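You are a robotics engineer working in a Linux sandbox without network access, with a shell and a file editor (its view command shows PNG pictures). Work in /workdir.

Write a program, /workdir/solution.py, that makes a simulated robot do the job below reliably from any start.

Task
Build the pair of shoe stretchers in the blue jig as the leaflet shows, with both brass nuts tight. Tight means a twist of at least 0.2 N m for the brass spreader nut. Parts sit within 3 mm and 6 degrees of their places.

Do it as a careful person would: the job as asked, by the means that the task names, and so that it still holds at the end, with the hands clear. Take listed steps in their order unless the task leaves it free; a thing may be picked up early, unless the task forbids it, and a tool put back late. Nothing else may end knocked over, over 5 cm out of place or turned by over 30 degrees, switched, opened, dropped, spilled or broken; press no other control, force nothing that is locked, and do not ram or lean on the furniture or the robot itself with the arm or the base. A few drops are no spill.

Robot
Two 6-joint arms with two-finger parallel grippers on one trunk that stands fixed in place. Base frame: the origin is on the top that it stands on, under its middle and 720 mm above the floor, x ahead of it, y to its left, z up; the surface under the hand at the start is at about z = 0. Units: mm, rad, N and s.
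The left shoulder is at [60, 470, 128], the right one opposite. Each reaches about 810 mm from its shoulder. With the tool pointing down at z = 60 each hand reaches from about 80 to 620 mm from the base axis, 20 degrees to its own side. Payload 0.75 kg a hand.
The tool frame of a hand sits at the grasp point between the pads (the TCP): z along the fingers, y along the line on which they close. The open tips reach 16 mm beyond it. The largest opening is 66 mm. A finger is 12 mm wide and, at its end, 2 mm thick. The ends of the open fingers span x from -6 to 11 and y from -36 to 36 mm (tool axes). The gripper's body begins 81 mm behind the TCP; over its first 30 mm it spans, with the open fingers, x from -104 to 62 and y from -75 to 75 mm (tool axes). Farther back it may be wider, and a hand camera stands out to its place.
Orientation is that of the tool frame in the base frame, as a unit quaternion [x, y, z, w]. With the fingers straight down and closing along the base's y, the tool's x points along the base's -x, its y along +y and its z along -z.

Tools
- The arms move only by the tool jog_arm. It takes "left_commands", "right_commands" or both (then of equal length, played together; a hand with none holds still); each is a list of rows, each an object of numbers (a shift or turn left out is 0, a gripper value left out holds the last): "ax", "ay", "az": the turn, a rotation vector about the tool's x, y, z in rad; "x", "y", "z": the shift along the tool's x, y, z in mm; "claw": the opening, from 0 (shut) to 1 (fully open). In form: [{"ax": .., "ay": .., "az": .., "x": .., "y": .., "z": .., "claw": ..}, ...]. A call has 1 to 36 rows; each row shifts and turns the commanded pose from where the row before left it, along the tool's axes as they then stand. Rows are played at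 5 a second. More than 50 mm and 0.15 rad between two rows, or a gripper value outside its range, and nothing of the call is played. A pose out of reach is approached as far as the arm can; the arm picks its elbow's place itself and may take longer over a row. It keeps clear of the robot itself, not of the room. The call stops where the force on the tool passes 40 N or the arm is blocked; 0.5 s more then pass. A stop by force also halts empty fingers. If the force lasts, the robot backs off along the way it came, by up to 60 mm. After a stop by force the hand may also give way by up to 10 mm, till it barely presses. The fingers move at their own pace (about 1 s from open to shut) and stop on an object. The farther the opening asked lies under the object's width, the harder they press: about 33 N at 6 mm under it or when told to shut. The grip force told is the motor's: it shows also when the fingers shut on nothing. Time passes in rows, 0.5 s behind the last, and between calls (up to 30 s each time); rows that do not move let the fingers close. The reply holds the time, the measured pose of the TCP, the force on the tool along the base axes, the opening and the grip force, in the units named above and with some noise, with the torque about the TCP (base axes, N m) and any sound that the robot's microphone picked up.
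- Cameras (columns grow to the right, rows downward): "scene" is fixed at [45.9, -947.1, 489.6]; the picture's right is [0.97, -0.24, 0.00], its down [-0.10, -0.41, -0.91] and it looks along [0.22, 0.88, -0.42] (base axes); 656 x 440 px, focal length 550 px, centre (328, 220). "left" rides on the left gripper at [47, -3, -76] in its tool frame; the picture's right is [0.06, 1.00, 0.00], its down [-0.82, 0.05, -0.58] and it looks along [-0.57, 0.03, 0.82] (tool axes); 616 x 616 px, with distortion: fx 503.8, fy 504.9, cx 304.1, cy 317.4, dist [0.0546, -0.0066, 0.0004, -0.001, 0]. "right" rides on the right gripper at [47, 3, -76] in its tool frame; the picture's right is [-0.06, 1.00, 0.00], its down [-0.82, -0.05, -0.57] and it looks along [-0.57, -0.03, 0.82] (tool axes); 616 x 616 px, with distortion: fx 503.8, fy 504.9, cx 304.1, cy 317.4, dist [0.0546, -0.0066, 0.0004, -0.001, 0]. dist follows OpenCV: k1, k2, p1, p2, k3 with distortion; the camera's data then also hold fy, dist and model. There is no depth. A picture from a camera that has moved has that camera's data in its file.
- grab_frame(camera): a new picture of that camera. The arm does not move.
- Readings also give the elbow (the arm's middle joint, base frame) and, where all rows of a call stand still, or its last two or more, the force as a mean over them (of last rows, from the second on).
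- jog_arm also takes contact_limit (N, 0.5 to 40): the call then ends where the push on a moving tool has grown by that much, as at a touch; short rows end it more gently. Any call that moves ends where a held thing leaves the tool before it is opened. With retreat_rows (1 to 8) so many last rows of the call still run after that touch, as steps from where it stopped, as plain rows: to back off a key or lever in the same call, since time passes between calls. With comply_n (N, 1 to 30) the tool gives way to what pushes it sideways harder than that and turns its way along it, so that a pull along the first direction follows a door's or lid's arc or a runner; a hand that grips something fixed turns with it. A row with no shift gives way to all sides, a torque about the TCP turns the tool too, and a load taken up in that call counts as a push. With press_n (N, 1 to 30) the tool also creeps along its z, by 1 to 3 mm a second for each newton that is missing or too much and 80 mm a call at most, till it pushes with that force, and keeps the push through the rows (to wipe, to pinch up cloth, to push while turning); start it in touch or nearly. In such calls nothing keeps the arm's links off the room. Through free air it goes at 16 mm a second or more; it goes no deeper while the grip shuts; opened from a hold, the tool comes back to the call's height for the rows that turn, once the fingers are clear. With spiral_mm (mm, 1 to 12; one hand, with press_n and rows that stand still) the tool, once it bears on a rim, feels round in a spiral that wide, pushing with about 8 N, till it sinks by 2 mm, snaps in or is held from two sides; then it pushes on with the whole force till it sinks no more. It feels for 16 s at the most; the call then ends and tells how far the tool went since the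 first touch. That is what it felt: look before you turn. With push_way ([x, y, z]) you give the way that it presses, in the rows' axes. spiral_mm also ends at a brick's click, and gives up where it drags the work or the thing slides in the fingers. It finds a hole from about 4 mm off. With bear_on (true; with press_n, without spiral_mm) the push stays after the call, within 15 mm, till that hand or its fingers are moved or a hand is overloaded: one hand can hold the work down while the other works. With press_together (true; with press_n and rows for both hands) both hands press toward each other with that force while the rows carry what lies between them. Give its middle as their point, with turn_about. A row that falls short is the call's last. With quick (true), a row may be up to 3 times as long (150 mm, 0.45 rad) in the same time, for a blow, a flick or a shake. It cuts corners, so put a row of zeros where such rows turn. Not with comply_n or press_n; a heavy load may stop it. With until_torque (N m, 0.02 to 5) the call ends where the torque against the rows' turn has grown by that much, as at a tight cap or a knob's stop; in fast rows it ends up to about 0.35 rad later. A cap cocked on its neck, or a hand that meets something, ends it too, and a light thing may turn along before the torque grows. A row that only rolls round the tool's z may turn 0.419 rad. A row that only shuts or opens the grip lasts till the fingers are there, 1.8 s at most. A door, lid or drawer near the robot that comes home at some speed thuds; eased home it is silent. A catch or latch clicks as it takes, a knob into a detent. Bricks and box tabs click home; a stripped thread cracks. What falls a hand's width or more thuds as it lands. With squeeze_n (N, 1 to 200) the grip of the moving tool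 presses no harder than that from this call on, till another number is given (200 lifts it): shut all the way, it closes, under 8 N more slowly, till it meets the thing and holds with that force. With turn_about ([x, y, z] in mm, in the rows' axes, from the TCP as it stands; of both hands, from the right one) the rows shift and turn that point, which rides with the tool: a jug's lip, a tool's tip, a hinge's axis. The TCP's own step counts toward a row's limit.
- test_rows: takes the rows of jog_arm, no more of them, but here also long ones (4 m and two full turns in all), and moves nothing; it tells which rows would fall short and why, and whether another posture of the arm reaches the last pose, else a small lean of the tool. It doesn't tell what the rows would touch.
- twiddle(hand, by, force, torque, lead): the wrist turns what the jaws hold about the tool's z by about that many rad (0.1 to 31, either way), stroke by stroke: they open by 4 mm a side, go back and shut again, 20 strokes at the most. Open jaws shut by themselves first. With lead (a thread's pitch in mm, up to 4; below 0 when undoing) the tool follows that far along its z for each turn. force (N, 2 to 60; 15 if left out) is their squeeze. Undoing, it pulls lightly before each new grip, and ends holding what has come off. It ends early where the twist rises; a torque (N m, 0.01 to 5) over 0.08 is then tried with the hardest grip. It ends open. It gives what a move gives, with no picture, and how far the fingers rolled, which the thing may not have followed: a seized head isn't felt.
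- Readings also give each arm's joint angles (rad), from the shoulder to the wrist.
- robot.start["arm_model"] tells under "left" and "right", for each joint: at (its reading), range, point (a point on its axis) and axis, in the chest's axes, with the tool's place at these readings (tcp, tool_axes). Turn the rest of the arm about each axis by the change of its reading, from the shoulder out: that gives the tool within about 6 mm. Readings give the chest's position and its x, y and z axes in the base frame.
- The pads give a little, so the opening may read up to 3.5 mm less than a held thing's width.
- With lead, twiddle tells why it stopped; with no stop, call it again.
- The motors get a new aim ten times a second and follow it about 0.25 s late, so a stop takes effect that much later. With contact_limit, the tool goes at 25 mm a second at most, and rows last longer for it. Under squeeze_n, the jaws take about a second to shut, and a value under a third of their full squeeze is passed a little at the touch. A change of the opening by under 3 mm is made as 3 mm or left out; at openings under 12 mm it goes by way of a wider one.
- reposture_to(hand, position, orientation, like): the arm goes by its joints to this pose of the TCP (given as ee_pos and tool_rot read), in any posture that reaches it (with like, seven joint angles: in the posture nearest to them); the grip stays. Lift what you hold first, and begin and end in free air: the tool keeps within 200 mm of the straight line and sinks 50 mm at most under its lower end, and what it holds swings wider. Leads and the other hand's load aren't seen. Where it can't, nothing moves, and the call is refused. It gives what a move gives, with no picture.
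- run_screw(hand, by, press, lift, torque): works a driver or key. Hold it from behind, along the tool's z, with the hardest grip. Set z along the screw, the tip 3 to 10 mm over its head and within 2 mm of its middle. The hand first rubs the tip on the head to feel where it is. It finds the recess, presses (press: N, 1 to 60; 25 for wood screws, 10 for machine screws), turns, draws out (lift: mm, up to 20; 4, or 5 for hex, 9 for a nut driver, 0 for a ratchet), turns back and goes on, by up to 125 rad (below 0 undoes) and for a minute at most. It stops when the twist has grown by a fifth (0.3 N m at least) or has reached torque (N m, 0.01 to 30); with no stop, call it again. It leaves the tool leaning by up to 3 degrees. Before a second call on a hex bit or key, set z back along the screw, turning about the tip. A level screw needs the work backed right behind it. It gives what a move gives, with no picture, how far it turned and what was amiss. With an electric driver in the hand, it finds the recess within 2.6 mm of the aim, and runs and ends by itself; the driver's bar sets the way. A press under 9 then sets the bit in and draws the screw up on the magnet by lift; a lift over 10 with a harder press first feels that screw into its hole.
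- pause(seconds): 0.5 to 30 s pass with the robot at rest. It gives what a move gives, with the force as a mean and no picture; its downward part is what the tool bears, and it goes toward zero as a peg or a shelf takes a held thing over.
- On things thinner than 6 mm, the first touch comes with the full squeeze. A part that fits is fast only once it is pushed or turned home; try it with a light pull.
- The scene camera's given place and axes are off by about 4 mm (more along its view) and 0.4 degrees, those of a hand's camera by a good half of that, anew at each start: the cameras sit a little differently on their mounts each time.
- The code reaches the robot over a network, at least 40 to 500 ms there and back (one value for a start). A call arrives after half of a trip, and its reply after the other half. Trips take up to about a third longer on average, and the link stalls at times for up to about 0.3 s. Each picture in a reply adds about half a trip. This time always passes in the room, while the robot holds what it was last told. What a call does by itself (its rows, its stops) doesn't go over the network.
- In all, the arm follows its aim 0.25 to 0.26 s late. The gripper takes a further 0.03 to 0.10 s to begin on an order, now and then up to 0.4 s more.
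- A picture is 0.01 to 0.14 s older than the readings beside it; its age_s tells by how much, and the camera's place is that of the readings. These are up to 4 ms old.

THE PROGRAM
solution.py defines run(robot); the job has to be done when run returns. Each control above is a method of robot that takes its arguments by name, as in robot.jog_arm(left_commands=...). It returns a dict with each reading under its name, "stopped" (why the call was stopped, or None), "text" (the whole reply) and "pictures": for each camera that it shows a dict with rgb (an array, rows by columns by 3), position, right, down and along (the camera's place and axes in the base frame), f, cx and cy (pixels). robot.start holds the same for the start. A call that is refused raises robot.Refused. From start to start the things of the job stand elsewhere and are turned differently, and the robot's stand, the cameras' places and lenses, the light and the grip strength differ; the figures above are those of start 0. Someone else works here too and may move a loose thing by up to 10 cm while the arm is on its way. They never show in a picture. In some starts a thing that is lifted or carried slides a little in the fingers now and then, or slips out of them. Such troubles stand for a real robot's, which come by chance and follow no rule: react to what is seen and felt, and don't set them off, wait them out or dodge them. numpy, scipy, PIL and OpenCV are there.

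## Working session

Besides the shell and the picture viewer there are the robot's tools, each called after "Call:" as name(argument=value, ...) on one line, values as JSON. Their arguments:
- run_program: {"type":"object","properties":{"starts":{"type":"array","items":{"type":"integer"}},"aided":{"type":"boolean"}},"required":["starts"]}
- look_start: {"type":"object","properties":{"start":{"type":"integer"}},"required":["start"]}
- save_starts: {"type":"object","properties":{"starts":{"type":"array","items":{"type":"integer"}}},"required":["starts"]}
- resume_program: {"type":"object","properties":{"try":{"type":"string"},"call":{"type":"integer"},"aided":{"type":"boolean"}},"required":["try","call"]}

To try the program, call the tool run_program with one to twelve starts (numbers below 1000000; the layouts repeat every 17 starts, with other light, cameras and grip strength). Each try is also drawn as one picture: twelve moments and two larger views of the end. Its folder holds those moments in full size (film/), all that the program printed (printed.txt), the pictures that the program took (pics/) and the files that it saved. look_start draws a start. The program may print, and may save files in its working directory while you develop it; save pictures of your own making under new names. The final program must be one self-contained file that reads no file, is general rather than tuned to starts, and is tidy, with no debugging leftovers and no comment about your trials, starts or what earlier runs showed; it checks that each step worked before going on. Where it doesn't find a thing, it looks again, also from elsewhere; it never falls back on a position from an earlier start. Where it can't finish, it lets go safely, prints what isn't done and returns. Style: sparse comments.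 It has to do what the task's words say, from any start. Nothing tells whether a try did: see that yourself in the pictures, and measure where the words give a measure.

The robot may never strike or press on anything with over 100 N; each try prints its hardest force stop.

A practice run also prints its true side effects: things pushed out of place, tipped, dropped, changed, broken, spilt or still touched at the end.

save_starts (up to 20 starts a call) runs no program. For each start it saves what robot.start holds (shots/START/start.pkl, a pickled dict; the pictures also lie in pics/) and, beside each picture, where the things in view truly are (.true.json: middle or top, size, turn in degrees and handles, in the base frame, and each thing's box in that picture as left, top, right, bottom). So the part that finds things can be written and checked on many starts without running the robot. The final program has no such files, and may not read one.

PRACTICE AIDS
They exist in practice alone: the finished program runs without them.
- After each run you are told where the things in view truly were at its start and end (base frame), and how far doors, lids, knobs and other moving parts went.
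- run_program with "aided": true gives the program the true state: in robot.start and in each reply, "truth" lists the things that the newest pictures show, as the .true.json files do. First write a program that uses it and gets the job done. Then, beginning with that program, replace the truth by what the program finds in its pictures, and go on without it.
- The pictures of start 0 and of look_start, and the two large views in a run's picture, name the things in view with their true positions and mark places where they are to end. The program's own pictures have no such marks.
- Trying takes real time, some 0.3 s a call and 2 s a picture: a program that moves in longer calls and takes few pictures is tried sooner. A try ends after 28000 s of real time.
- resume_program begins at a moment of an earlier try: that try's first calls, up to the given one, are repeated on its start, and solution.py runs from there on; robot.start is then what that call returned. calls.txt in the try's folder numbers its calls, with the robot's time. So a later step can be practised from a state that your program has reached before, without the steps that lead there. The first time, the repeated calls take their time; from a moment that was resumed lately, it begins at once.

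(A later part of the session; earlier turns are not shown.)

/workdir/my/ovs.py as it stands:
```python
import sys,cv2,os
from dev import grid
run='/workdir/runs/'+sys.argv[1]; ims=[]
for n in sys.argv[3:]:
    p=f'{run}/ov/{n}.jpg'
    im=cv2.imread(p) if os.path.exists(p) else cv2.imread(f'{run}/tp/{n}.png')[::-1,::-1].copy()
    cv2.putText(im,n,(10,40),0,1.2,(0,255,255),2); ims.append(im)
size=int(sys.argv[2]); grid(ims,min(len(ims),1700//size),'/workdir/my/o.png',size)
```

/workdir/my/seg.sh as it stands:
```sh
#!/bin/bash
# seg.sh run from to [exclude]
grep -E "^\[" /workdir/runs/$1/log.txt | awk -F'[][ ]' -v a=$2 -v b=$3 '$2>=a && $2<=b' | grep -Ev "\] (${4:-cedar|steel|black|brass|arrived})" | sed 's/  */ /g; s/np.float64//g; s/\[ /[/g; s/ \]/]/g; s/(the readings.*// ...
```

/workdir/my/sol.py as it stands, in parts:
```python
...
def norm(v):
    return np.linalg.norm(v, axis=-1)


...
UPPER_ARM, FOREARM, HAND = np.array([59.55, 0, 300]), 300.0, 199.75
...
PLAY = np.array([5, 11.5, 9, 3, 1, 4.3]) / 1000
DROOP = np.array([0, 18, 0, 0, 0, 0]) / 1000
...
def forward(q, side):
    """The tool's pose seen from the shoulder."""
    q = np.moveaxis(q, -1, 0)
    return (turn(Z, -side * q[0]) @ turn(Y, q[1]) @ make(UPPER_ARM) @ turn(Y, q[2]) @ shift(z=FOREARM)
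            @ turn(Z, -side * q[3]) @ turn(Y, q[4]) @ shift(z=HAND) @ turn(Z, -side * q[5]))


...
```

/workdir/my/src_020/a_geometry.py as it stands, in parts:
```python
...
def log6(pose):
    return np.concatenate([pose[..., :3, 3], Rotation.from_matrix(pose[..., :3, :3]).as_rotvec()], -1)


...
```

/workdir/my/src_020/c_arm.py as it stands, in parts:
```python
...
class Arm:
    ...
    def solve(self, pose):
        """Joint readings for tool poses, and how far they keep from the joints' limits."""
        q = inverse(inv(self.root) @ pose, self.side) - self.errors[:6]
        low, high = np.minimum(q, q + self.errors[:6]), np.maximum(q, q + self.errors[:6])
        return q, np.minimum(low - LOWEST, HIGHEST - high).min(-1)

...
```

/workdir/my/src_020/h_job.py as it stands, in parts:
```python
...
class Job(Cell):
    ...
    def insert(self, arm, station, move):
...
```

```bash
cd /workdir/my; W=190 ./seg.sh 020_start4 250 410 "cedar|steel|black|brass|arrived|review|trace" | head -130
```

```text
[252 p83 t480] SET left toe half -1 0.98 0.98 [-0.53 0.97 -0.01] [-0.68 0.92 -0.05 -0.09 0.28 0.02]
[252 p83 t480] -- right toe half 1
[252 p83 t480] plan right toe half 3.5 52 [(0, 1, 83), (1, 1, 83)]
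[252 p83 t480] plan right toe half 3.5 32 [(0, 1, 83), (1, 1, 83)]
[254 p84 t484] confirm right toe half 0.97 0.0 0.1 0
[256 p84 t487] settle 1 [1.46 -0.57 1.54]
[257 p84 t489] settle 2 [-1.73 0.17 -0.94]
[258 p84 t491] settle 3 [0.25 0.3 -0.34]
[259 p84 t494] at grip [[0.7 -0.11 1.45]]
[260 p84 t495] gripped 30.0 32.8
[262 p85 t497] load 0.95 [0.99 1.32 0.24 0.09 0.61 -0.93] 30.0
[262 p85 t497] -- right toe half 1
[262 p85 t497] plan right toe half 2.5 2 [(0, 1, 0), (1, 1, 0)]
[264 p86 t500] load 0.89 [-0.01 0.04 -0.01 -0.15 -0.17 -0.01] 30.0
[264 p86 t500] spine 0.63 [-0.41 -0.26 -0.01 0. 0.01 -0.09]
[264 p86 t500] miss [-2.41 6.03 27.86 -2.43 6.51 27.93] slack [-0.15 -0.08 0.23]
[265 p86 t503] settle 1 [4.25 0.78 5.23 4.26 0.58 5.57]
[266 p86 t505] settle 2 [0.44 0.3 -0.64 0.44 0.22 -0.51]
[267 p87 t505] load 0.94 [0.04 0.01 0.02 0.2 0.55 -0.04] 30.0
[267 p87 t505] spine 0.63 [-0.64 0.38 0.02 0.01 -0.03 0.09]
[267 p87 t505] miss [0.11 0.34 -0.3 0.11 0.31 0.12] slack [-0.06 -0.1 0.02]
[268 p87 t507] STOPPED jog_arm stopped in row 4 (right hand): the force on the tool changed by as much as was asked; the commanded pose now lies on the row's line, as far along as the tool g
[268 p87 t507] touch
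[268 p87 t507] down [-0.26 -1.35 24.07]
[268 p87 t507] BLOCKED
[269 p87 t509] -- right toe half 1
[269 p87 t509] plan right toe half 2.5 2 [(0, 1, 0), (1, 1, 0)]
[271 p88 t510] load 0.87 [-0.01 0.01 -0. -0.08 -0.13 -0.04] 30.0
[271 p88 t510] spine 0.63 [-0.07 -0.69 -0.01 0. 0.01 -0.25]
[271 p88 t510] miss [2.39 7.77 30.73 2.36 8.13 31.11] slack [-0.13 0.1 0.26]
[272 p88 t513] settle 1 [1.61 3.37 6.35 1.59 3.58 6.81]
[273 p88 t515] settle 2 [-0.6 1.69 0.33 -0.61 1.89 0.42]
[274 p88 t517] settle 3 [-0.2 0.91 1.31 -0.2 1.01 1.25]
[275 p88 t519] settle 4 [-0.21 -0.43 -1.9 -0.21 -0.39 -2.]
[276 p89 t519] load 0.94 [0.02 0. 0.01 -0.01 0.04 -0.04] 30.0
[276 p89 t519] spine 0.59 [-0.23 0.1 0.01 0.01 -0.02 -0.04]
[276 p89 t519] miss [-1.09 0.22 -1.59 -1.1 0.25 -1.71] slack [-0.03 0.07 0.04]
[277 p89 t522] settle 5 [0.06 -0.52 -0.57 0.06 -0.57 -0.54]
[278 p90 t522] load 0.94 [0.01 -0.01 0.01 0.02 0.04 0.] 30.0
[278 p90 t522] spine 0.62 [-0.49 0.33 0.02 0.01 -0.03 0.12]
[278 p90 t522] miss [-0.51 -0.13 -0.38 -0.5 -0.3 -0.4] slack [-0.05 -0.18 -0.]
[279 p90 t524] STOPPED jog_arm stopped in row 4 (right hand): the force on the tool changed by as much as was asked; the commanded pose now lies on the row's line, as far along as the tool g
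[279 p90 t524] touch
[279 p90 t524] down [0.82 -0.59 20.57]
[280 p90 t527] home [-0.12 0.33 6.35]
[285 p91 t532] SET right toe half 1 0.97 0.95 [-1.07 0.66 -0.01] [-1.17 0.85 -0.04 0.35 0.21 -0.72]
[285 p91 t532] -- right toe half -1
[285 p91 t532] plan right toe half 2.8 144 [(0, 1, 776), (1, 1, 776)]
[288 p92 t543] confirm right toe half 0.96 0.3 0.2 0
[290 p92 t546] settle 1 [0.15 1.16 -0.9]
[291 p92 t549] at grip [[-0.96 -0.32 0.66]]
[292 p92 t550] gripped 32.0 32.8
[294 p93 t552] load 0.84 [0.27 0.12 0.1 -0.39 -0.59 0.2] 32.0
[294 p93 t552] -- right toe half -1
[294 p93 t552] plan right toe half 1.7 2 [(0, 1, 0), (1, 1, 0)]
[296 p94 t555] load 0.91 [-0.49 0.14 -0.24 -0.52 1.04 -0.14] 32.0
[296 p94 t555] spine 0.24 [0.27 0.05 -0. -0. 0. 0.02]
[296 p94 t555] miss [0.3 4.38 24.27 0.3 4.29 24.] slack [-0. -0.14 0.02]
[297 p94 t557] settle 1 [2.54 -3.18 -3.92 2.55 -3.28 -4.02]
[298 p94 t560] settle 2 [-0.74 -0.08 -0.29 -0.74 -0.05 -0.5]
[299 p94 t562] settle 3 [1.47 0.15 1.07 1.46 0.25 1.26]
[300 p94 t564] settle 4 [1.52 -0.44 0.52 1.52 -0.64 0.76]
[301 p94 t566] settle 5 [0.24 -0.43 -0.41 0.25 -0.52 -0.49]
[302 p95 t566] slid 0 0 0.94
[302 p95 t566] load 0.94 [0.64 -0.27 1.35 -0.36 -0.18 1.85] 31.6
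[302 p95 t566] spine 0.74 [-0.14 0.59 0.01 -0. -0.01 0.18]
[302 p95 t566] miss [-0.54 0.17 -1.84 -0.49 -1.22 -1.71] slack [-0.12 -0.19 -0.04]
[303 p95 t569] settle 6 [0.58 0.84 0.63 0.57 1.02 0.53]
[304 p95 t571] settle 7 [0.77 0.72 0.11 0.78 0.59 0.15]
[305 p95 t573] settle 8 [0.88 0.04 1.87 0.89 -0.02 1.95]
[306 p95 t576] settle 9 [0.23 -0.15 -0.01 0.24 -0.23 0.14]
[307 p96 t576] slid 0 5 0.81
[307 p96 t576] load 0.81 [-0.56 -1.6 6.81 -5.28 -0. 1.42] 30.4
[307 p96 t576] -- right toe half -1
[307 p96 t576] plan right toe half 8.7 152 [(0, 1, 0), (202, 1, 0), (202, 1, 778), (1, 1, 778)]
[309 p97 t581] slid 0 0 0.85
[309 p97 t581] load 0.85 [0.87 0.14 0.39 -2.64 2.26 -0.37] 29.2
[310 p97 t583] settle 1 [-1.05 -2.16 0.32]
[311 p97 t585] settle 2 [1.35 -0.42 -0.58]
[312 p97 t586] put [0. -1.11 -0.19]
[317 p98 t592] rests 0.92 ((1.010572163935416), (0.0032800150280556627))
[317 p98 t592] -- right toe half -1
[317 p98 t592] plan right toe half 2.3 134 [(0, 1, 777), (1, 1, 777)]
[319 p99 t599] confirm right toe half 0.97 0.1 0.1 0
[321 p99 t603] settle 1 [-0.4 -0.82 0.24]
[322 p99 t606] at grip [[1.13 0.03 0.45]]
[323 p99 t607] gripped 31.6 32.8
[325 p100 t608] load 0.9 [0.66 0.6 -0.32 -0.2 0.09 0.27] 31.6
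[325 p100 t608] -- right toe half -1
[325 p100 t608] plan right toe half 0.8 2 [(0, 1, 0), (1, 1, 0)]
[327 p101 t612] load 0.89 [-0.07 -0.01 -0.04 0.28 0.07 0.01] 31.6
[327 p101 t612] spine 0.0 [0. -0. 0. 0. 0. 0.]
[327 p101 t612] miss [1.7 2.09 25.2 1.69 2.23 25.36] slack [-0.03 0.3 0.]
[328 p101 t615] settle 1 [0.84 1.09 -1.09 0.85 0.94 -1.22]
[329 p101 t617] settle 2 [2.33 2.84 1.15 2.33 2.87 1.37]
[330 p101 t619] settle 3 [3.28 2.52 -0.53 3.28 2.51 -0.23]
[331 p101 t621] settle 4 [1.98 2.01 -0.81 1.97 2.08 -0.33]
[332 p101 t624] settle 5 [2.05 1.4 0.35 2.05 1.38 0.42]
[333 p102 t624] load 0.9 [0.01 0.02 -0. -0.08 -0.01 0.11] 31.6
[333 p102 t624] spine 0.44 [-0.26 -0.16 0. -0. -0. 0.06]
[333 p102 t624] miss [1.28 1.93 0.7 1.28 1.85 0.66] slack [-0.1 0.31 0.04]
[334 p102 t626] settle 6 [2.13 2.36 1.97 2.13 2.43 2.39]
[335 p102 t628] settle 7 [3.82 1.91 1.26 3.83 1.72 1.82]
[336 p102 t630] settle 8 [3.57 1.93 2.5 3.57 1.84 2.8]
[337 p102 t632] settle 9 [3.15 2.57 3.15 3.15 2.51 3.6]
[338 p102 t635] settle 10 [3.72 3.03 2.31 3.72 3.15 2.73]
[339 p103 t635] slid 0 0 0.89
[339 p103 t635] load 0.89 [0.55 0.14 0.4 2.44 -11.85 1.32] 31.6
[339 p103 t635] -- right toe half -1
[339 p103 t635] plan right toe half 8.6 170 [(0, 1, 0), (202, 1, 0), (202, 1, 778), (1, 1, 778)]
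[341 p104 t640] load 0.91 [-0.08 -0.03 -0.04 0.23 0.09 0.08] 31.6
[342 p104 t643] settle 1 [-1.55 -0.3 -0.1]
[343 p104 t644] put [0.11 -0.34 0.88]
[348 p105 t649] rests 0.97 ((0.19306902574613052), (0.004940158573543417))
[348 p105 t649] -- right toe half -1
[348 p105 t649] plan right toe half 2.3 134 [(0, 1, 777), (1, 1, 777)]
[350 p106 t652] confirm right toe half 0.97 0.1 0.1 0
[352 p106 t656] settle 1 [0.51 -0.45 -0.29]
[353 p106 t659] at grip [[0.22 -2.03 0.54]]
[354 p106 t660] gripped 31.2 32.8
[356 p107 t662] load 0.89 [0.18 0.87 -0.38 0.3 0.05 1.01] 31.2
[356 p107 t662] -- right toe half -1
[356 p107 t662] plan right toe half 1.5 2 [(0, 1, 0), (1, 1, 0)]
[358 p108 t666] load 0.88 [-0.08 -0. -0.04 0.23 0.06 0.02] 31.2
[358 p108 t666] spine 0.0 [0. -0. 0. 0. 0. 0.]
[358 p108 t666] miss [5.31 2.6 25.6 5.31 2.53 25.78] slack [-0.13 0.23 0.18]
[359 p108 t668] settle 1 [6.07 5.27 12.94 6.04 5.45 14.34]
[360 p108 t670] settle 2 [6.08 5.49 11.78 6.07 5.4 12.82]
[361 p108 t672] settle 3 [5.69 4.52 10. 5.68 4.28 11.21]
[362 p108 t674] settle 4 [4.72 4.07 9.08 4.71 4.21 9.86]
```

```bash
cd /workdir/my; W=230 ./seg.sh 020_start4 325 410 "cedar|steel|black|brass|review|trace" | head -130; python ovs.py 020_start4 500 101 102 103 108 109 110
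```

```text
[325 p100 t608] load 0.9 [0.66 0.6 -0.32 -0.2 0.09 0.27] 31.6
[325 p100 t608] -- right toe half -1
[325 p100 t608] plan right toe half 0.8 2 [(0, 1, 0), (1, 1, 0)]
[326 p100 t612] arrived right 1.0 [2. 1.9 3.1] [0.7561, 0.8931, 0.5898, 0.1758, 1.8421, -2.3848] [-0.0, -0.0184, 0.0459, -0.0031, -0.0319, -0.0075] [0.1373, 0.7955, -1.4638, -0.1039, 0.9849, -1.2274]
[327 p101 t612] load 0.89 [-0.07 -0.01 -0.04 0.28 0.07 0.01] 31.6
[327 p101 t612] spine 0.0 [0. -0. 0. 0. 0. 0.]
[327 p101 t612] miss [1.7 2.09 25.2 1.69 2.23 25.36] slack [-0.03 0.3 0.]
[328 p101 t615] arrived right 0.9 [0.9 1. -1.1] [0.7567, 0.8959, 0.6742, 0.1731, 1.7699, -2.3904] [-0.0096, -0.0547, 0.08, -0.0054, -0.0443, -0.0131] [-0.0099, -0.0032, 0.0679, -0.0105, -0.066, -0.0198]
[328 p101 t615] settle 1 [0.84 1.09 -1.09 0.85 0.94 -1.22]
[329 p101 t617] arrived right 0.45 [2.2 2.6 1.4] [0.756, 0.8895, 0.6764, 0.176, 1.7591, -2.398] [-0.0086, -0.0531, 0.0778, -0.0102, -0.0429, -0.0106] [-0.0099, -0.0032, 0.0664, -0.0105, -0.062, -0.0198]
[329 p101 t617] settle 2 [2.33 2.84 1.15 2.33 2.87 1.37]
[330 p101 t619] arrived right 0.3 [3.1 2.3 -0.2] [0.7555, 0.8925, 0.6756, 0.173, 1.7569, -2.398] [-0.0076, -0.0574, 0.0785, -0.0095, -0.0404, -0.0097] [-0.0099, -0.0032, 0.0664, -0.0105, -0.062, -0.0198]
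[330 p101 t619] settle 3 [3.28 2.52 -0.53 3.28 2.51 -0.23]
[331 p101 t621] arrived right 0.2571428571428572 [1.7 1.9 -0.3] [0.7585, 0.8815, 0.6962, 0.1678, 1.7454, -2.3991] [-0.0101, -0.0475, 0.0579, -0.005, -0.0282, -0.008] [-0.0099, -0.0032, 0.0664, -0.0105, -0.062, -0.0198]
[331 p101 t621] settle 4 [1.98 2.01 -0.81 1.97 2.08 -0.33]
[332 p101 t624] arrived right 0.2571428571428572 [2. 1.3 0.5] [0.7557, 0.8933, 0.6729, 0.1729, 1.7669, -2.3955] [-0.0077, -0.0592, 0.081, -0.0093, -0.0461, -0.0108] [-0.0099, -0.0032, 0.0664, -0.0105, -0.062, -0.0198]
[332 p101 t624] settle 5 [2.05 1.4 0.35 2.05 1.38 0.42]
[333 p102 t624] load 0.9 [0.01 0.02 -0. -0.08 -0.01 0.11] 31.6
[333 p102 t624] spine 0.44 [-0.26 -0.16 0. -0. -0. 0.06]
[333 p102 t624] miss [1.28 1.93 0.7 1.28 1.85 0.66] slack [-0.1 0.31 0.04]
[334 p102 t626] arrived right 0.2571428571428572 [1.9 2.3 2.4] [0.7587, 0.8854, 0.6797, 0.169, 1.759, -2.3982] [-0.0105, -0.0541, 0.0774, -0.0049, -0.0422, -0.0108] [-0.0099, -0.003, 0.066, -0.0105, -0.0618, -0.0198]
[334 p102 t626] settle 6 [2.13 2.36 1.97 2.13 2.43 2.39]
[335 p102 t628] arrived right 0.2571428571428572 [3.5 1.6 1.8] [0.756, 0.8839, 0.6838, 0.1679, 1.7523, -2.3953] [-0.0082, -0.0531, 0.0733, -0.0032, -0.0359, -0.0137] [-0.0099, -0.003, 0.066, -0.0105, -0.0618, -0.0198]
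[335 p102 t628] settle 7 [3.82 1.91 1.26 3.83 1.72 1.82]
[336 p102 t630] arrived right 0.2571428571428572 [3.4 1.7 2.8] [0.7547, 0.8911, 0.668, 0.1727, 1.7661, -2.3967] [-0.0067, -0.0606, 0.0891, -0.0069, -0.0485, -0.0131] [-0.0099, -0.003, 0.066, -0.0105, -0.0618, -0.0198]
[336 p102 t630] settle 8 [3.57 1.93 2.5 3.57 1.84 2.8]
[337 p102 t632] arrived right 0.2571428571428572 [2.9 2.4 3.6] [0.7576, 0.8894, 0.6679, 0.1691, 1.7656, -2.3945] [-0.009, -0.0599, 0.0893, -0.0036, -0.0503, -0.0158] [-0.0099, -0.003, 0.066, -0.0105, -0.0618, -0.0198]
[337 p102 t632] settle 9 [3.15 2.57 3.15 3.15 2.51 3.6]
[338 p102 t635] arrived right 0.2571428571428572 [3.5 2.9 2.7] [0.756, 0.8918, 0.6665, 0.1731, 1.7627, -2.4017] [-0.0076, -0.0632, 0.0906, -0.0068, -0.0494, -0.0096] [-0.0099, -0.003, 0.066, -0.0105, -0.0618, -0.0198]
[338 p102 t635] settle 10 [3.72 3.03 2.31 3.72 3.15 2.73]
[339 p103 t635] slid 0 0 0.89
[339 p103 t635] load 0.89 [0.55 0.14 0.4 2.44 -11.85 1.32] 31.6
[339 p103 t635] -- right toe half -1
[339 p103 t635] plan right toe half 8.6 170 [(0, 1, 0), (202, 1, 0), (202, 1, 778), (1, 1, 778)]
[340 p103 t640] arrived right 1.0 [-2.8 -2.1 0.9] [0.7022, 0.1362, 1.9766, 0.0661, 1.0082, -0.9779] [-0.0099, -0.0196, 0.0283, -0.0048, -0.0165, 0.007] [-0.0563, -0.7205, 1.2478, -0.1046, -0.7202, 1.431]
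[341 p104 t640] load 0.91 [-0.08 -0.03 -0.04 0.23 0.09 0.08] 31.6
[342 p104 t643] arrived right 0.9 [-1.6 -0.2 -0.1] [0.6999, 0.1984, 1.9754, 0.0749, 0.9763, -0.9789] [-0.0119, 0.004, 0.026, 0.0003, -0.0195, -0.0024] [-0.0099, 0.0393, 0.0272, 0.0011, -0.0638, -0.0136]
[342 p104 t643] settle 1 [-1.55 -0.3 -0.1]
[343 p104 t644] arrived right 0 [0.1 -0.3 1.9] [0.6976, 0.2159, 1.9819, 0.075, 0.9502, -0.9775] [-0.0113, 0.0067, 0.0294, 0.0025, -0.0273, -0.0079] [0.0, 0.0193, 0.012, 0.0025, -0.0312, -0.0033]
[343 p104 t644] put [0.11 -0.34 0.88]
[344 p104 t645] arrived right 0 [0. 0. 0.] [0.6967, 0.2158, 1.9821, 0.0771, 0.95, -0.9764] [-0.0058, -0.0078, 0.017, -0.0039, -0.0181, 0.0009] [0.0, 0.0, 0.0, 0.0, 0.0, 0.0]
[346 p104 t648] arrived right 1.0 [1.6 -0.9 1.1] [0.6886, 0.1259, 1.8926, 0.066, 1.1255, -0.9693] [-0.0071, -0.016, 0.0099, -0.0046, -0.0171, 0.0107] [-0.0045, -0.0882, -0.0876, -0.0088, 0.1755, 0.0127]
[348 p105 t649] rests 0.97 ((0.19306902574613052), (0.004940158573543417))
[348 p105 t649] -- right toe half -1
[348 p105 t649] plan right toe half 2.3 134 [(0, 1, 777), (1, 1, 777)]
[349 p105 t652] arrived right 1.0 [-1.6 0.4 0.6] [0.6211, 0.0097, 2.0324, 0.2478, 0.9658, -1.0906] [-0.0145, -0.0091, 0.0242, 0.0056, -0.0177, -0.0172] [-0.0773, -0.113, 0.1344, 0.1858, -0.1584, -0.1451]
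[350 p106 t652] confirm right toe half 0.97 0.1 0.1 0
[351 p106 t654] arrived right 1.0 [-0.4 0.5 -0.9] [0.6149, 0.0502, 2.0517, 0.2683, 0.9227, -1.1271] [-0.0136, 0.0057, 0.0312, 0.0013, -0.0289, -0.0196] [0.0, 0.0278, 0.03, 0.012, -0.0558, -0.0195]
[352 p106 t656] arrived right 0.9 [0.4 -0.4 -0.3] [0.6153, 0.0734, 2.0906, 0.2761, 0.8461, -1.1557] [-0.0144, 0.007, 0.0275, 0.0034, -0.0221, -0.0153] [-0.0099, 0.0327, 0.0282, 0.007, -0.0585, -0.0299]
[352 p106 t656] settle 1 [0.51 -0.45 -0.29]
[353 p106 t659] arrived right 0 [0.1 -1.9 0.5] [0.6099, 0.132, 2.132, 0.3111, 0.7543, -1.2002] [-0.0089, 0.0111, 0.0219, -0.0005, -0.0208, -0.009] [0.0, 0.0621, 0.0392, 0.0296, -0.0966, -0.0421]
[353 p106 t659] at grip [[0.22 -2.03 0.54]]
[354 p106 t660] gripped 31.2 32.8
[355 p106 t662] arrived right 1.0 [2.1 -1.5 -0.3] [0.6095, 0.0833, 2.0937, 0.2807, 0.8349, -1.1611] [-0.0085, -0.0167, 0.009, -0.0021, -0.0158, -0.0025] [0.0, -0.0544, -0.0332, -0.0261, 0.0836, 0.037]
[356 p107 t662] load 0.89 [0.18 0.87 -0.38 0.3 0.05 1.01] 31.2
[356 p107 t662] -- right toe half -1
[356 p107 t662] plan right toe half 1.5 2 [(0, 1, 0), (1, 1, 0)]
[357 p107 t666] arrived right 1.0 [5.8 2. 3.5] [0.7497, 0.9556, 0.4675, 0.1778, 1.909, -2.3867] [0.0001, -0.0529, 0.1144, -0.0048, -0.0655, -0.0174] [0.1389, 0.8246, -1.52, -0.1065, 1.0194, -1.2364]
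[358 p108 t666] load 0.88 [-0.08 -0. -0.04 0.23 0.06 0.02] 31.2
[358 p108 t666] spine 0.0 [0. -0. 0. 0. 0. 0.]
[358 p108 t666] miss [5.31 2.6 25.6 5.31 2.53 25.78] slack [-0.13 0.23 0.18]
[359 p108 t668] arrived right 0.9 [5.3 4.7 14.2] [0.7555, 0.895, 0.617, 0.1689, 1.7861, -2.4126] [-0.01, -0.0657, 0.0925, -0.003, -0.0482, -0.0115] [-0.0099, -0.0072, 0.0777, -0.0106, -0.0704, -0.0205]
[359 p108 t668] settle 1 [6.07 5.27 12.94 6.04 5.45 14.34]
[360 p108 t670] arrived right 0.45 [5.5 4.7 12.7] [0.7529, 0.9044, 0.6054, 0.1758, 1.7943, -2.4061] [-0.0075, -0.067, 0.1041, -0.0083, -0.0539, -0.0128] [-0.0099, -0.0072, 0.0738, -0.0106, -0.0655, -0.0205]
[360 p108 t670] settle 2 [6.08 5.49 11.78 6.07 5.4 12.82]
[361 p108 t672] arrived right 0.3 [5. 3.7 11.1] [0.7545, 0.8951, 0.6278, 0.169, 1.7811, -2.403] [-0.0079, -0.0573, 0.0817, -0.0038, -0.043, -0.0162] [-0.0099, -0.0072, 0.0738, -0.0106, -0.0655, -0.0205]
[361 p108 t672] settle 3 [5.69 4.52 10. 5.68 4.28 11.21]
[362 p108 t674] arrived right 0.2571428571428572 [4.3 3.7 9.7] [0.7542, 0.9093, 0.6068, 0.173, 1.7999, -2.41] [-0.0074, -0.0689, 0.1027, -0.0073, -0.0595, -0.0103] [-0.0099, -0.0072, 0.0738, -0.0106, -0.0655, -0.0205]
[362 p108 t674] settle 4 [4.72 4.07 9.08 4.71 4.21 9.86]
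[363 p108 t677] arrived right 0.2571428571428572 [4.9 4.1 9.5] [0.7546, 0.9086, 0.608, 0.1711, 1.7952, -2.3995] [-0.0074, -0.0692, 0.1015, -0.006, -0.0573, -0.02] [-0.0099, -0.0072, 0.0738, -0.0106, -0.0655, -0.0205]
[363 p108 t677] settle 5 [5.43 4.82 8.74 5.43 4.56 9.67]
[364 p109 t677] load 0.88 [-0.01 0.02 -0. -0.02 -0.03 0.1] 31.2
[364 p109 t677] spine 0.49 [-0.03 -0.08 0. 0. -0. 0.03]
[364 p109 t677] miss [4.69 5.32 9.17 4.7 5.01 9.97] slack [-0.02 0.31 -0.03]
[365 p109 t679] arrived right 0.2571428571428572 [4.9 3.6 11.1] [0.755, 0.9033, 0.6133, 0.168, 1.7925, -2.4074] [-0.0075, -0.0649, 0.0973, -0.0035, -0.0564, -0.016] [-0.0099, -0.007, 0.0735, -0.0106, -0.0654, -0.0204]
[365 p109 t679] settle 6 [5.45 4.16 10.14 5.43 4.11 11.19]
[366 p109 t681] arrived right 0.2571428571428572 [4.4 5.3 12.1] [0.7551, 0.9057, 0.6059, 0.1759, 1.7946, -2.4098] [-0.0075, -0.067, 0.1047, -0.0108, -0.0584, -0.0139] [-0.0099, -0.007, 0.0735, -0.0106, -0.0654, -0.0204]
[366 p109 t681] settle 7 [4.87 5.93 11.27 4.86 6. 12.22]
[367 p109 t683] arrived right 0.2571428571428572 [3.3 3.8 10.7] [0.7555, 0.9011, 0.6198, 0.173, 1.7922, -2.4103] [-0.0078, -0.0625, 0.0908, -0.0094, -0.0561, -0.0132] [-0.0099, -0.007, 0.0735, -0.0106, -0.0654, -0.0204]
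[367 p109 t683] settle 8 [3.7 4.28 9.97 3.69 4.36 10.78]
[368 p109 t686] arrived right 0.2571428571428572 [3.4 4.6 10.2] [0.7578, 0.8999, 0.6229, 0.1691, 1.7861, -2.4094] [-0.0101, -0.0605, 0.0877, -0.0062, -0.05, -0.0137] [-0.0099, -0.007, 0.0735, -0.0106, -0.0654, -0.0204]
[368 p109 t686] settle 9 [3.93 5.07 9.26 3.91 5.16 10.29]
[369 p109 t688] arrived right 0.2571428571428572 [5.5 4.7 12.2] [0.7564, 0.9058, 0.604, 0.166, 1.7941, -2.4069] [-0.0093, -0.0653, 0.1066, -0.0028, -0.0578, -0.0161] [-0.0099, -0.007, 0.0735, -0.0106, -0.0654, -0.0204]
[369 p109 t688] settle 10 [6.16 5.26 11.05 6.14 5.26 12.3]
[370 p110 t688] load 0.88 [-0.02 0.01 -0.01 0.1 0.04 0.08] 31.2
[370 p110 t688] spine 0.51 [0.1 -0.05 0. -0. -0. 0.07]
[370 p110 t688] miss [5.56 5.72 11.09 5.55 5.61 12.25] slack [-0.02 0.19 -0.]
[371 p110 t690] arrived right 0.2571428571428572 [3.6 5. 11.3] [0.7571, 0.8991, 0.6206, 0.171, 1.7863, -2.407] [-0.0101, -0.0565, 0.0855, -0.0076, -0.0463, -0.0178] [-0.0099, -0.0074, 0.0743, -0.0107, -0.0658, -0.0205]
[371 p110 t690] settle 11 [4.21 5.75 10.31 4.2 5.65 11.4]
[372 p110 t692] arrived right 0.2571428571428572 [4.7 3.1 8.4] [0.755, 0.9014, 0.6255, 0.1657, 1.7843, -2.4135] [-0.0083, -0.0568, 0.0806, -0.0028, -0.0431, -0.0121] [-0.0099, -0.0074, 0.0743, -0.0107, -0.0658, -0.0205]
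[372 p110 t692] settle 12 [5.31 3.58 7.5 5.3 3.62 8.57]
[373 p110 t695] arrived right 0.2571428571428572 [2.4 3.1 8.3] [0.7555, 0.9019, 0.6267, 0.1729, 1.7915, -2.4125] [-0.0086, -0.056, 0.0794, -0.0091, -0.0486, -0.0123] [-0.0099, -0.0074, 0.0743, -0.0107, -0.0658, -0.0205]
[373 p110 t695] settle 13 [2.76 3.53 7.81 2.75 3.61 8.45]
[374 p110 t697] arrived right 0.2571428571428572 [3. 4.3 8.2] [0.7576, 0.906, 0.6184, 0.1693, 1.7914, -2.4106] [-0.0107, -0.0587, 0.0877, -0.0064, -0.0487, -0.0136] [-0.0099, -0.0074, 0.0743, -0.0107, -0.0658, -0.0205]
[374 p110 t697] settle 14 [3.48 4.71 7.5 3.47 4.79 8.35]
[375 p110 t699] arrived right 0.2571428571428572 [4.1 3.7 9.8] [0.756, 0.9098, 0.6056, 0.168, 1.8006, -2.4101] [-0.0096, -0.0622, 0.1005, -0.005, -0.058, -0.014] [-0.0099, -0.0074, 0.0743, -0.0107, -0.0658, -0.0205]
[375 p110 t699] settle 15 [4.6 4.09 9.06 4.58 4.16 9.95]
[376 p111 t699] load 0.88 [0.03 0.02 0.02 0.16 -0.65 0.12] 31.2
[376 p111 t699] spine 0.46 [-0.12 0.01 0. 0. -0. 0.06]
[376 p111 t699] miss [4.01 4.67 9.72 4.01 4.66 10.11] slack [-0.03 0.25 0.01]
[377 p111 t701] arrived right 0 [2.8 4.5 8.] [0.7618, 0.9023, 0.6617, 0.1589, 1.7511, -2.4236] [-0.0017, -0.0643, 0.0961, -0.0067, -0.0601, -0.0086] [0.0038, -0.009, 0.0518, -0.0111, -0.0491, -0.0081]
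[377 p111 t701] down [2.82 4.52 27.48]
[377 p111 t701] BLOCKED
[378 p111 t703] arrived right 1.0 [3.8 6.7 13.3] [0.7648, 0.9295, 0.4794, 0.1612, 1.891, -2.394] [-0.0047, -0.0601, 0.1342, 0.0016, -0.0818, -0.009] [0.0, 0.0085, -0.1263, 0.0046, 0.1161, 0.0207]
[378 p111 t703] -- right toe half -1
[378 p111 t703] plan right toe half 1.7 2 [(0, 1, 0), (1, 1, 0)]
[379 p111 t704] arrived right 1.0 [1.8 7.2 15.7] [0.7657, 0.9227, 0.4852, 0.1681, 1.8931, -2.3948] [-0.0056, -0.0948, 0.1486, -0.0044, -0.0871, -0.0118] [0.0, -0.0012, 0.0022, 0.0, -0.0009, 0.0]
[380 p112 t704] load 0.87 [-0.01 0.01 0. 0.12 0.08 0.05] 31.2
[380 p112 t704] spine 0.6 [0.11 0.52 -0. 0. 0. 0.22]
[380 p112 t704] miss [1.52 7.7 37.14 1.5 7.88 38.14] slack [0.13 -0.02 0.02]
[381 p112 t707] arrived right 0.9 [4.1 5.3 16.2] [0.7614, 0.8994, 0.6013, 0.1591, 1.7982, -2.4185] [-0.0111, -0.0721, 0.1075, -0.0057, -0.0626, -0.0135] [-0.0099, -0.0073, 0.075, -0.0105, -0.0703, -0.0197]
[381 p112 t707] settle 1 [4.79 5.77 15.13 4.75 6.05 16.35]
[382 p112 t709] arrived right 0.45 [5.4 4.5 15.1] [0.7594, 0.9031, 0.5978, 0.1571, 1.799, -2.4134] [-0.0106, -0.0713, 0.111, -0.0043, -0.0633, -0.015] [-0.0099, -0.0073, 0.0741, -0.0105, -0.0658, -0.0197]
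[382 p112 t709] settle 2 [6.11 5.14 14.01 6.09 5.15 15.24]
[383 p112 t711] arrived right 0.3 [5.7 4.2 15.2] [0.7593, 0.8983, 0.6061, 0.1551, 1.7925, -2.4155] [-0.0104, -0.0658, 0.1027, -0.0017, -0.0569, -0.0134] [-0.0099, -0.0073, 0.0741, -0.0105, -0.0658, -0.0197]
[383 p112 t711] settle 3 [6.49 4.85 13.99 6.46 4.88 15.36]
[384 p112 t713] arrived right 0.2571428571428572 [5.8 4.9 22.3] [0.7571, 0.8995, 0.5805, 0.1641, 1.812, -2.4095] [-0.0081, -0.0652, 0.1283, -0.0097, -0.0763, -0.0191] [-0.0099, -0.0073, 0.0741, -0.0105, -0.0658, -0.0197]
[384 p112 t713] TROUBLE the right arm is held up by something
[387 p112 t716] arrived right 0 [3.7 3.6 14.3] [0.7581, 0.9537, 0.4268, 0.1656, 1.8988, -2.4039] [-0.0011, -0.0709, 0.1554, -0.0015, -0.0877, -0.0059] [0.0, 0.0, 0.0, 0.0, 0.0, 0.0]
[387 p112 t716] TROUBLE the right arm cannot go that way
[389 p112 t718] -- right toe half -1
[389 p112 t718] plan right toe half 2.4 2 [(0, 1, 0), (1, 1, 0)]
[390 p112 t720] arrived right 1.0 [3.3 7.1 14.3] [0.7653, 1.0009, 0.3393, 0.1686, 1.981, -2.3803] [-0.0005, -0.0909, 0.2092, -0.0099, -0.1141, -0.0151] [0.0028, 0.078, -0.0246, -0.0023, -0.0206, 0.0101]
[391 p113 t720] load 0.87 [0.01 -0. 0.01 0.08 -0.1 0.08] 31.2
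[391 p113 t720] spine 0.09 [0. 0. 0. 0. 0. 0.]
[391 p113 t720] miss [2.4 7.02 36.16 2.39 7.2 36.52] slack [0.01 0.01 0.07]
[392 p113 t722] arrived right 0.9 [5.3 4.9 17.9] [0.7606, 0.9036, 0.5877, 0.155, 1.8037, -2.4229] [-0.0073, -0.0711, 0.1116, -0.0034, -0.0637, -0.0157] [-0.0099, -0.0077, 0.0828, -0.0105, -0.0768, -0.0198]
[392 p113 t722] TROUBLE the right arm is held up by something
[395 p113 t725] arrived right 0 [2.8 2.8 14.1] [0.7617, 0.9459, 0.4574, 0.1552, 1.8818, -2.4189] [-0.0013, -0.0615, 0.1359, -0.0003, -0.0824, -0.0047] [0.0, 0.0, 0.0, 0.0, 0.0, 0.0]
[395 p113 t725] TROUBLE the right arm cannot go that way
```

View /workdir/my/o.png

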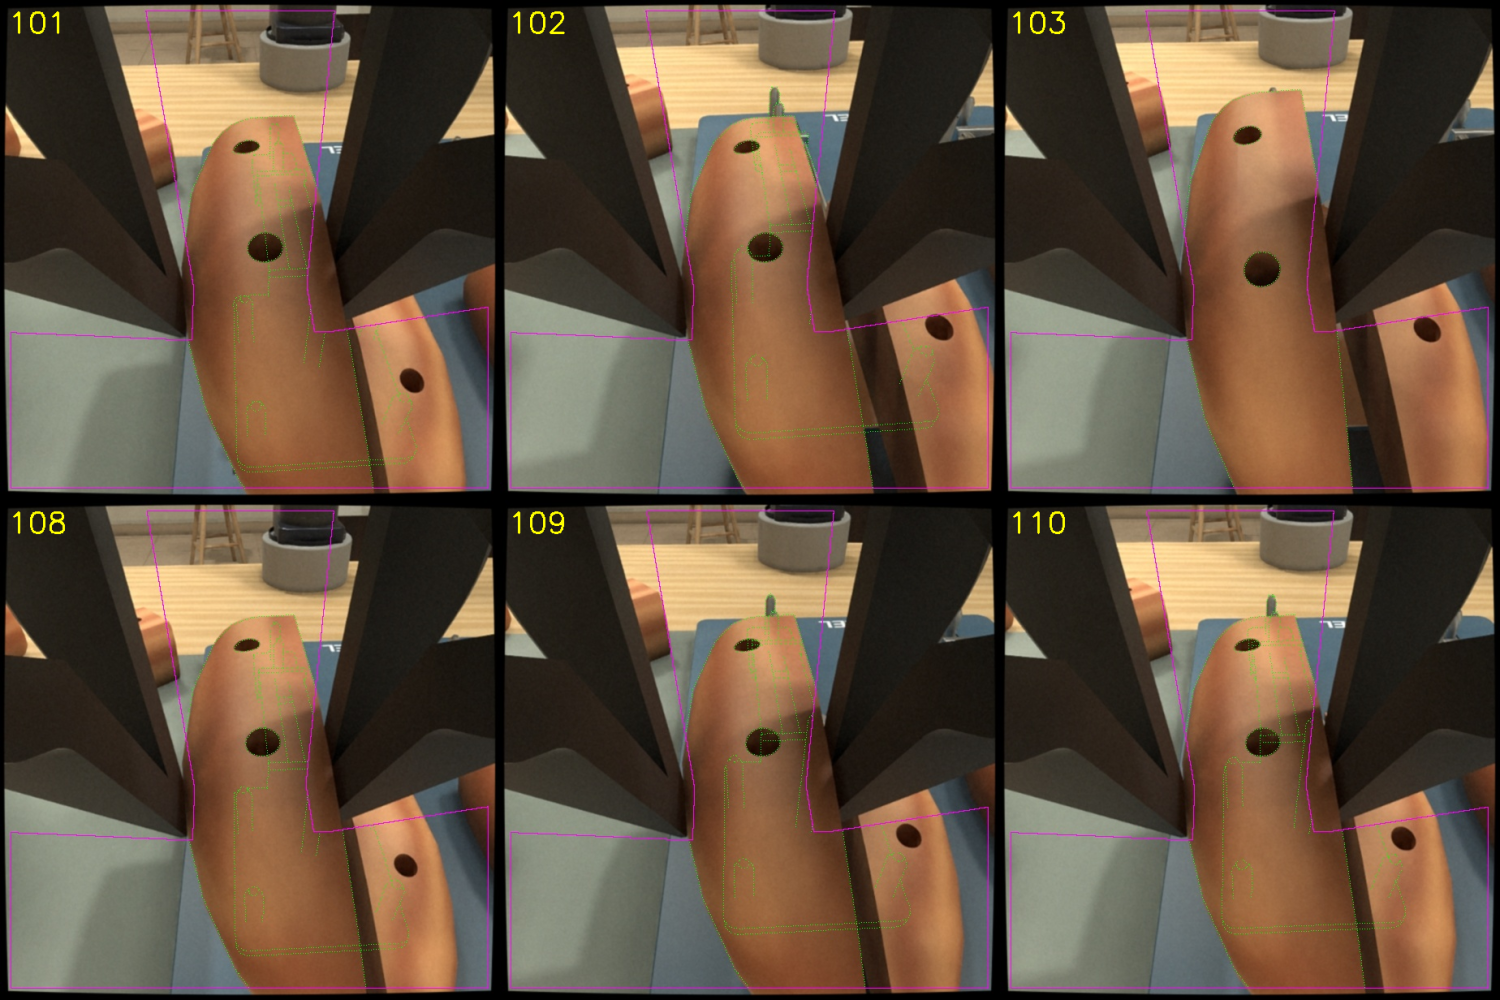

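```bash
cd /workdir/my; cat > t24.py <<'EOF'
import sys,re,numpy as np
from sol import *
def arrivals(run):
    out=[]
    for l in open(f'/workdir/runs/{run}/log.txt'):
        m=re.match(r'\[(\d+) .*?\] arrived (\w+) (\S+) \[(.*?)\] (\[.*?\]) (\[.*?\]) (\[.*?\])',l)
        if m: out.append(dict(n=int(m[1]),arm=m[2],gain=float(m[3]),q=np.array(eval(m[5])),d=np.array(eval(m[6])),run=np.array(eval(m[7]))))
        m=re.match(r'\[(\d+) .*?\] STOPPED.*\((\w+) hand\): (.{30})',l)
        if m: out.append(dict(n=int(m[1]),arm=m[2],stop=m[3]))
    return out
if __name__=='__main__':
  run,arm=sys.argv[1:3]; side=1 if arm=='left' else -1
  for a in arrivals(run):
    if a['arm']!=arm: continue
    if 'stop' in a: print(a['n'],'STOP',a['stop']); continue
    if a['gain']<0.9 or (np.abs(a['run'][1:3])<0.03).any(): continue
    q=a['q']; c=q+a['d']-np.sign(a['run'])*PLAY+DROOP*np.sin(q[1]+0.2)
    P,C=forward(q,side),forward(c,side); w=lambda T:T[:3,3]-HAND*T[:3,2]
    print(a['n'],'q3 %.2f'%q[2],'wrist cmd-got',(w(C)-w(P)).round(1),'reach %.1f'%(norm(w(C))-norm(w(P))),(1000*(c-q)).round().astype(int))
EOF
python t24.py 020_start4 right | awk 'NR%2==0 || /STOP/' | head -70
```

```text
26 q3 0.81 wrist cmd-got [ 5.  -0.1 -1.7] reach 0.0 [-11   4   0   5   1  -8]
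30 q3 0.82 wrist cmd-got [-2.9  2.7 -2.5] reach -2.1 [  7  -8  22  -4 -16  -3]
34 q3 1.60 wrist cmd-got [2.8 0.5 1.6] reach 1.5 [-7  2 -8 12  5 -7]
41 q3 0.65 wrist cmd-got [ 3.3 -1.1 -4.1] reach -1.9 [ -6  -8  28   5 -14   1]
45 q3 1.11 wrist cmd-got [-0.8  0.5 -0.6] reach -0.2 [ 2  0  2 -1 -4 -4]
49 q3 1.88 wrist cmd-got [4.8 3.6 1.9] reach 5.7 [  2  19 -25  -9   7  -4]
53 q3 1.67 wrist cmd-got [4.3 0.6 4.4] reach 5.8 [ -5  12 -29  -5  12 -21]
57 q3 0.89 wrist cmd-got [-0.  -2.6 -6.1] reach -5.1 [ -2 -16  48   1 -20  15]
61 q3 1.49 wrist cmd-got [ 5.3 -1.3 -0.1] reach -0.7 [-14  -3   4  11  -2 -16]
65 q3 1.94 wrist cmd-got [0.3 0.3 2.6] reach 2.1 [  1   0  -9 -16   2   2]
69 q3 2.14 wrist cmd-got [2.7 2.  2.3] reach 3.7 [  0  12 -15  -3   9   1]
73 q3 1.92 wrist cmd-got [ 0.4  3.9 -2.3] reach -0.0 [11  8  0 -7 -4  6]
170 q3 1.12 wrist cmd-got [ 3.8 -1.9 -3.5] reach -1.6 [ -9   0  12   8  -8 -11]
182 q3 1.78 wrist cmd-got [ 1.4  0.1 -0.8] reach 0.9 [-2  5 -4 -8  6 -1]
191 q3 1.08 wrist cmd-got [ 0.7 -2.4  1.8] reach -1.7 [ -2 -11  13  13   1  -8]
226 q3 1.51 wrist cmd-got [-2.6  0.2 -1. ] reach -2.7 [  1  -7  14 -13  -6   8]
234 q3 1.13 wrist cmd-got [ 4.3 -4.6 -2.5] reach -2.4 [-12  -5  18   4  -9  -2]
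253 q3 1.78 wrist cmd-got [ 0.9 -2.   0.3] reach -0.8 [-5 -3  4 -3  3  3]
263 q3 0.56 wrist cmd-got [ 3.3 -5.3 -5.9] reach -4.7 [ -9 -30  77   3 -41  10]
268 STOP the force on the tool changed 
279 STOP the force on the tool changed 
295 q3 0.51 wrist cmd-got [ 4.3 -4.7 -8.4] reach -2.3 [-11  -9  46  -8 -27  -8]
315 q3 1.90 wrist cmd-got [ 0.  -0.6 -3.7] reach -1.7 [ -1   5   8 -10  -5   9]
324 q3 2.08 wrist cmd-got [-0.7 -4.2 -4.2] reach -4.3 [ -9   0  18   0 -16  -5]
340 q3 1.98 wrist cmd-got [-1.4 -3.5 -4.2] reach -4.6 [ -5  -2  19  -2 -15   3]
349 q3 2.03 wrist cmd-got [ 0.9 -3.2 -6.1] reach -3.7 [ -9   6  15   3 -17 -13]
357 q3 0.47 wrist cmd-got [-0.9 -4.6 -9.3] reach -6.2 [ -5 -48 123  -2 -66 -13]
```

```bash
cd /workdir/my; cat calls.py; python calls.py 020_start4 right 266 281 | cut -c1-200; python - <<'EOF'
import pickle,sys
sys.path.insert(0,'/workdir/my')
import dev,inspect
print(inspect.getsource(dev.Recorder))
EOF
```

```text
import sys
from dev import *
t=tape('/workdir/runs/'+sys.argv[1]); h=sys.argv[2]
for i in range(int(sys.argv[3]),int(sys.argv[4])+1):
    n,k,d=t[i-1]
    if n=='grab_frame': print(i,'pic'); continue
    rows=k.get(h+'_commands',[])
    tot={a:round(sum(r.get(a,0) for r in rows),2) for a in ('x','y','z','az')}
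    cl=[round(r['claw']*66,1) for r in rows if 'claw' in r]
    print(i,'%.0f'%d['time'],len(rows),list(tot.values()),cl or '',np.array(d[h+'_ee_pos']),'F',np.array(d[h+'_ft_force']).round(0),'M',np.array(d[h+'_moment']),d[h+'_gripper_width'],round(d[h+'_grasp_force']),np.array(d[h+'_joint angles'])[[4,6]],(d['stopped'] or '')[:40])
266 505 8 [-4.57, 0.3, 2.87, -0.01]  [379.4  29.2  80.7] F [10. 17.  0.] M [-0.05  0.14  0.07] 30.0 20 [-0.23 -2.04] 
267 pic
268 507 4 [-7.63, 0.38, 21.32, -0.01]  [378.7  27.9  74.8] F [ -8. -13.  -2.] M [ 0.12 -0.07 -0.09] 30.0 20 [-0.23 -2.04] stopped in row 4 (right hand): the force
269 509 6 [8.05, -4.59, -33.58, -0.01]  [379.4  31.2 111.4] F [-10. -18.  -3.] M [ 0.14  0.02 -0.03] 30.0 20 [-0.22 -2.07] 
270 510 3 [1.62, -2.34, -0.62, -0.0]  [381.7  35.4 112.1] F [3. 5. 3.] M [-0.06  0.09 -0.11] 30.0 20 [-0.22 -2.08] 
271 pic
272 513 8 [-2.49, 4.95, 14.09, 0.02]  [380.1  31.9  87.7] F [ 9. 18.  1.] M [-0.06  0.15  0.09] 30.0 20 [-0.23 -2.05] 
273 515 8 [-2.0, 1.85, 3.65, 0.0]  [378.1  30.6  81.8] F [ 9. 17.  0.] M [-0.1   0.14  0.11] 30.0 20 [-0.23 -2.05] 
274 517 8 [0.16, 0.68, -0.08, 0.0]  [378.6  29.8  82.8] F [ 9. 19.  1.] M [-0.06  0.12  0.09] 30.0 20 [-0.23 -2.05] 
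275 519 8 [-0.1, 0.22, -0.11, 0.0]  [378.6  28.6  79.6] F [10. 20.  1.] M [-0.09  0.16  0.09] 30.0 20 [-0.23 -2.05] 
276 pic
277 522 9 [0.02, 0.0, -0.61, 0.0]  [378.8  28.5  80.7] F [10. 20. -0.] M [-0.02  0.11  0.09] 30.0 20 [-0.23 -2.04] 
278 pic
279 524 4 [-7.0, 1.58, 22.77, -0.01]  [379.4  28.3  71.3] F [1. 5. 0.] M [-0.05  0.   -0.04] 30.0 20 [-0.23 -2.03] stopped in row 4 (right hand): the force
280 527 8 [-11.32, -2.64, 21.1, -0.01]  [378.4  29.3  57.1] F [-0.  0.  4.] M [-0.08  0.06  0.  ] 30.0 20 [-0.24 -2.02] 
281 528 1 [7.27, -1.25, -14.95, 0.01]  [378.4  28.8  57.1] F [-3. -6. -3.] M [0.09 0.07 0.01] 30.0 20 [-0.24 -2.02] 
class Recorder:
    def __init__(s,robot):
        s.robot=robot; s.start=robot.start; s.Refused=robot.Refused; s.f=open('tape.pkl','wb'); os.makedirs('tp',exist_ok=True)
    def __getattr__(s,name):
        def call(**kw):
            r=getattr(s.robot,name)(**kw); STATE['n']+=1; STATE['time']=r.get('time',STATE['time'])
            d=dict(r)
            if d.get('pictures'):
                d['pictures']={}
                for k,p in r['pictures'].items():
                    STATE['pic']+=1; cv2.imwrite(f"tp/{STATE['pic']}.png",p['rgb'][:,:,::-1],[cv2.IMWRITE_PNG_COMPRESSION,1]); d['pictures'][k]={**p,'rgb':STATE['pic']}
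            pickle.dump((name,kw,d),s.f); s.f.flush()
            if r.get('stopped'): log('STOPPED',name,r['stopped'])
            return r
        return call
```

```bash
cd /workdir/my; cat > t25.py <<'EOF'
import sys,numpy as np
from t24 import *
np.set_printoptions(precision=1,suppress=True,linewidth=200)
def jac(q,side):
    P=forward(q+np.vstack([np.zeros(6),np.eye(6)*1e-6]),side); return log6(P[1:]@inv(P[:1])).T/1e-6   # world twist about the shoulder
def grav(q):
    a=q[1]+0.2; b=q[1]+q[2]; c=b+q[4]
    return np.array([np.sin(a),np.sin(b),np.sin(c)])
for run in sys.argv[1:]:
  for arm,side in (('left',1),('right',-1)):
    A=[a for a in arrivals(run) if a['arm']==arm]
    rows=[];seg=0;cnt=0;segs=[];last=None
    for a in A:
        if 'stop' in a: seg+=1;cnt=0; continue
        if a['gain']<0.2: continue
        cnt+=1
        if cnt>25: seg+=1;cnt=0
        q=a['q']; Ji=np.linalg.inv(jac(q+a['d']/2,side))
        for j in range(6):
            if abs(a['run'][j])>0.03: rows.append((seg,j,np.sign(a['run'][j]),Ji[j],grav(q),a['d'][j],a['n']))
    S=seg+1; M=np.zeros((len(rows),6*S+6+9)); y=np.zeros(len(rows))
    for i,(s,j,sg,Jr,g,d,n) in enumerate(rows):
        M[i,6*s:6*s+6]=-Jr; M[i,6*S+j]=sg; y[i]=d
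        if j in(1,2,4): k={1:0,2:1,4:2}[j]; M[i,6*S+6+3*k+k:6*S+6+3*k+3]=g[k:]
    P=np.zeros((M.shape[1],)*2); w=1/np.array([3,3,3,.006,.006,.006])**2
    P[:6,:6]+=np.diag(w)*9
    for s in range(S-1):
        D=np.zeros((6,M.shape[1])); D[:,6*s:6*s+6]=np.eye(6); D[:,6*s+6:6*s+12]=-np.eye(6); P+=D.T@np.diag(w)@D
    P[6*S:,6*S:]+=np.eye(15)/0.02**2
    x=np.linalg.solve(M.T@M/0.004**2+P,M.T@y/0.004**2); r=y-M@x
    print(run,arm,'play',x[6*S:6*S+6]*1000,'grav',x[6*S+6:][[0,1,2,4,5,8]]*1000,'rms',np.array([r[[t[1]==j for t in rows]].std() for j in range(6)])*1000)
    for s in range(S):
        ns=[t[6] for t in rows if t[0]==s]
        if len(ns)>12: print('   ',min(ns),max(ns),x[6*s:6*s+3],x[6*s+3:6*s+6]*1000)
EOF
python t25.py 020_start4 020_start3
```

```text
020_start4 left play [ 1.6 10.9 10.4  3.   3.   6.1] grav [-14.5  -2.   -3.3 -10.3  -5.3  -2.2] rms [3.7 4.9 8.2 3.9 5.7 4.9]
    6 102 [ 0.8 -2.3  0.8] [-10.2  -5.5   1.5]
    104 148 [ 1.2 -3.   0.7] [-5.9 -4.7  2.3]
    150 216 [ 2.3 -2.1 -1.9] [-12.6 -11.5   0.1]
020_start4 right play [ 1.9 11.9  8.6  2.6  1.   6.7] grav [-21.4   0.7   2.3  -9.7 -14.9   2.9] rms [ 5.   5.4 10.   3.4  6.2  6. ]
    5 73 [ 0.3  3.4 -1.4] [11.3 -7.8 -1.3]
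    168 243 [ 2.9  3.4 -2.1] [ 13.4 -11.7   3.5]
    244 266 [ 2.9  4.5 -1.3] [12.6 -7.2  6.5]
    283 328 [1.9 2.9 2.8] [12.1 -4.7  5.1]
    329 368 [3.3 4.4 4.3] [ 7.3 -6.   4.9]
    369 403 [-1.4  9.2  7.3] [ 3.1 -3.7  4.9]
020_start3 left play [ 3.8 10.2  8.9  2.9  2.4  6.3] grav [-18.3  -2.4  -3.4  -9.1   9.6 -13.1] rms [2.1 3.6 5.2 2.9 4.2 3.2]
    6 103 [-1.2 -1.7 -0.3] [-12.9  -2.8   0.9]
    105 158 [-0.5 -2.6 -1.4] [-14.5  -1.1   0.5]
    184 196 [-0.5 -3.  -1.9] [-17.9  -6.6  -1.2]
    202 417 [ 0.8 -4.5 -5.1] [-28.2  -7.   -4.2]
    420 528 [ 0.3 -3.4 -4.5] [-26.6  -6.7  -5.1]
    558 1010 [-1.9 -2.8 -4.5] [-30.   -7.2 -11.8]
020_start3 right play [ 4.6 10.   8.6  2.9  2.2  6. ] grav [-14.6  -7.7   0.2  -9.7  -2.3  -3.2] rms [6.  3.8 5.7 3.2 4.5 4.2]
    5 73 [ 1.1  0.8 -0.7] [  9.  -10.5  -1.7]
    159 210 [ 3.8  0.5 -1.6] [  7.4 -11.9   2.4]
    217 262 [ 2.5  0.3 -0.5] [  3.6 -11.6   1.5]
    269 329 [ 3.2  1.  -1.7] [  8.7 -10.6  -6.4]
    330 756 [ 2.6  0.7 -2.2] [  7.1 -12.    1.5]
    762 1017 [ 2.6  0.9 -2. ] [  8.5 -15.5  -0.8]
```

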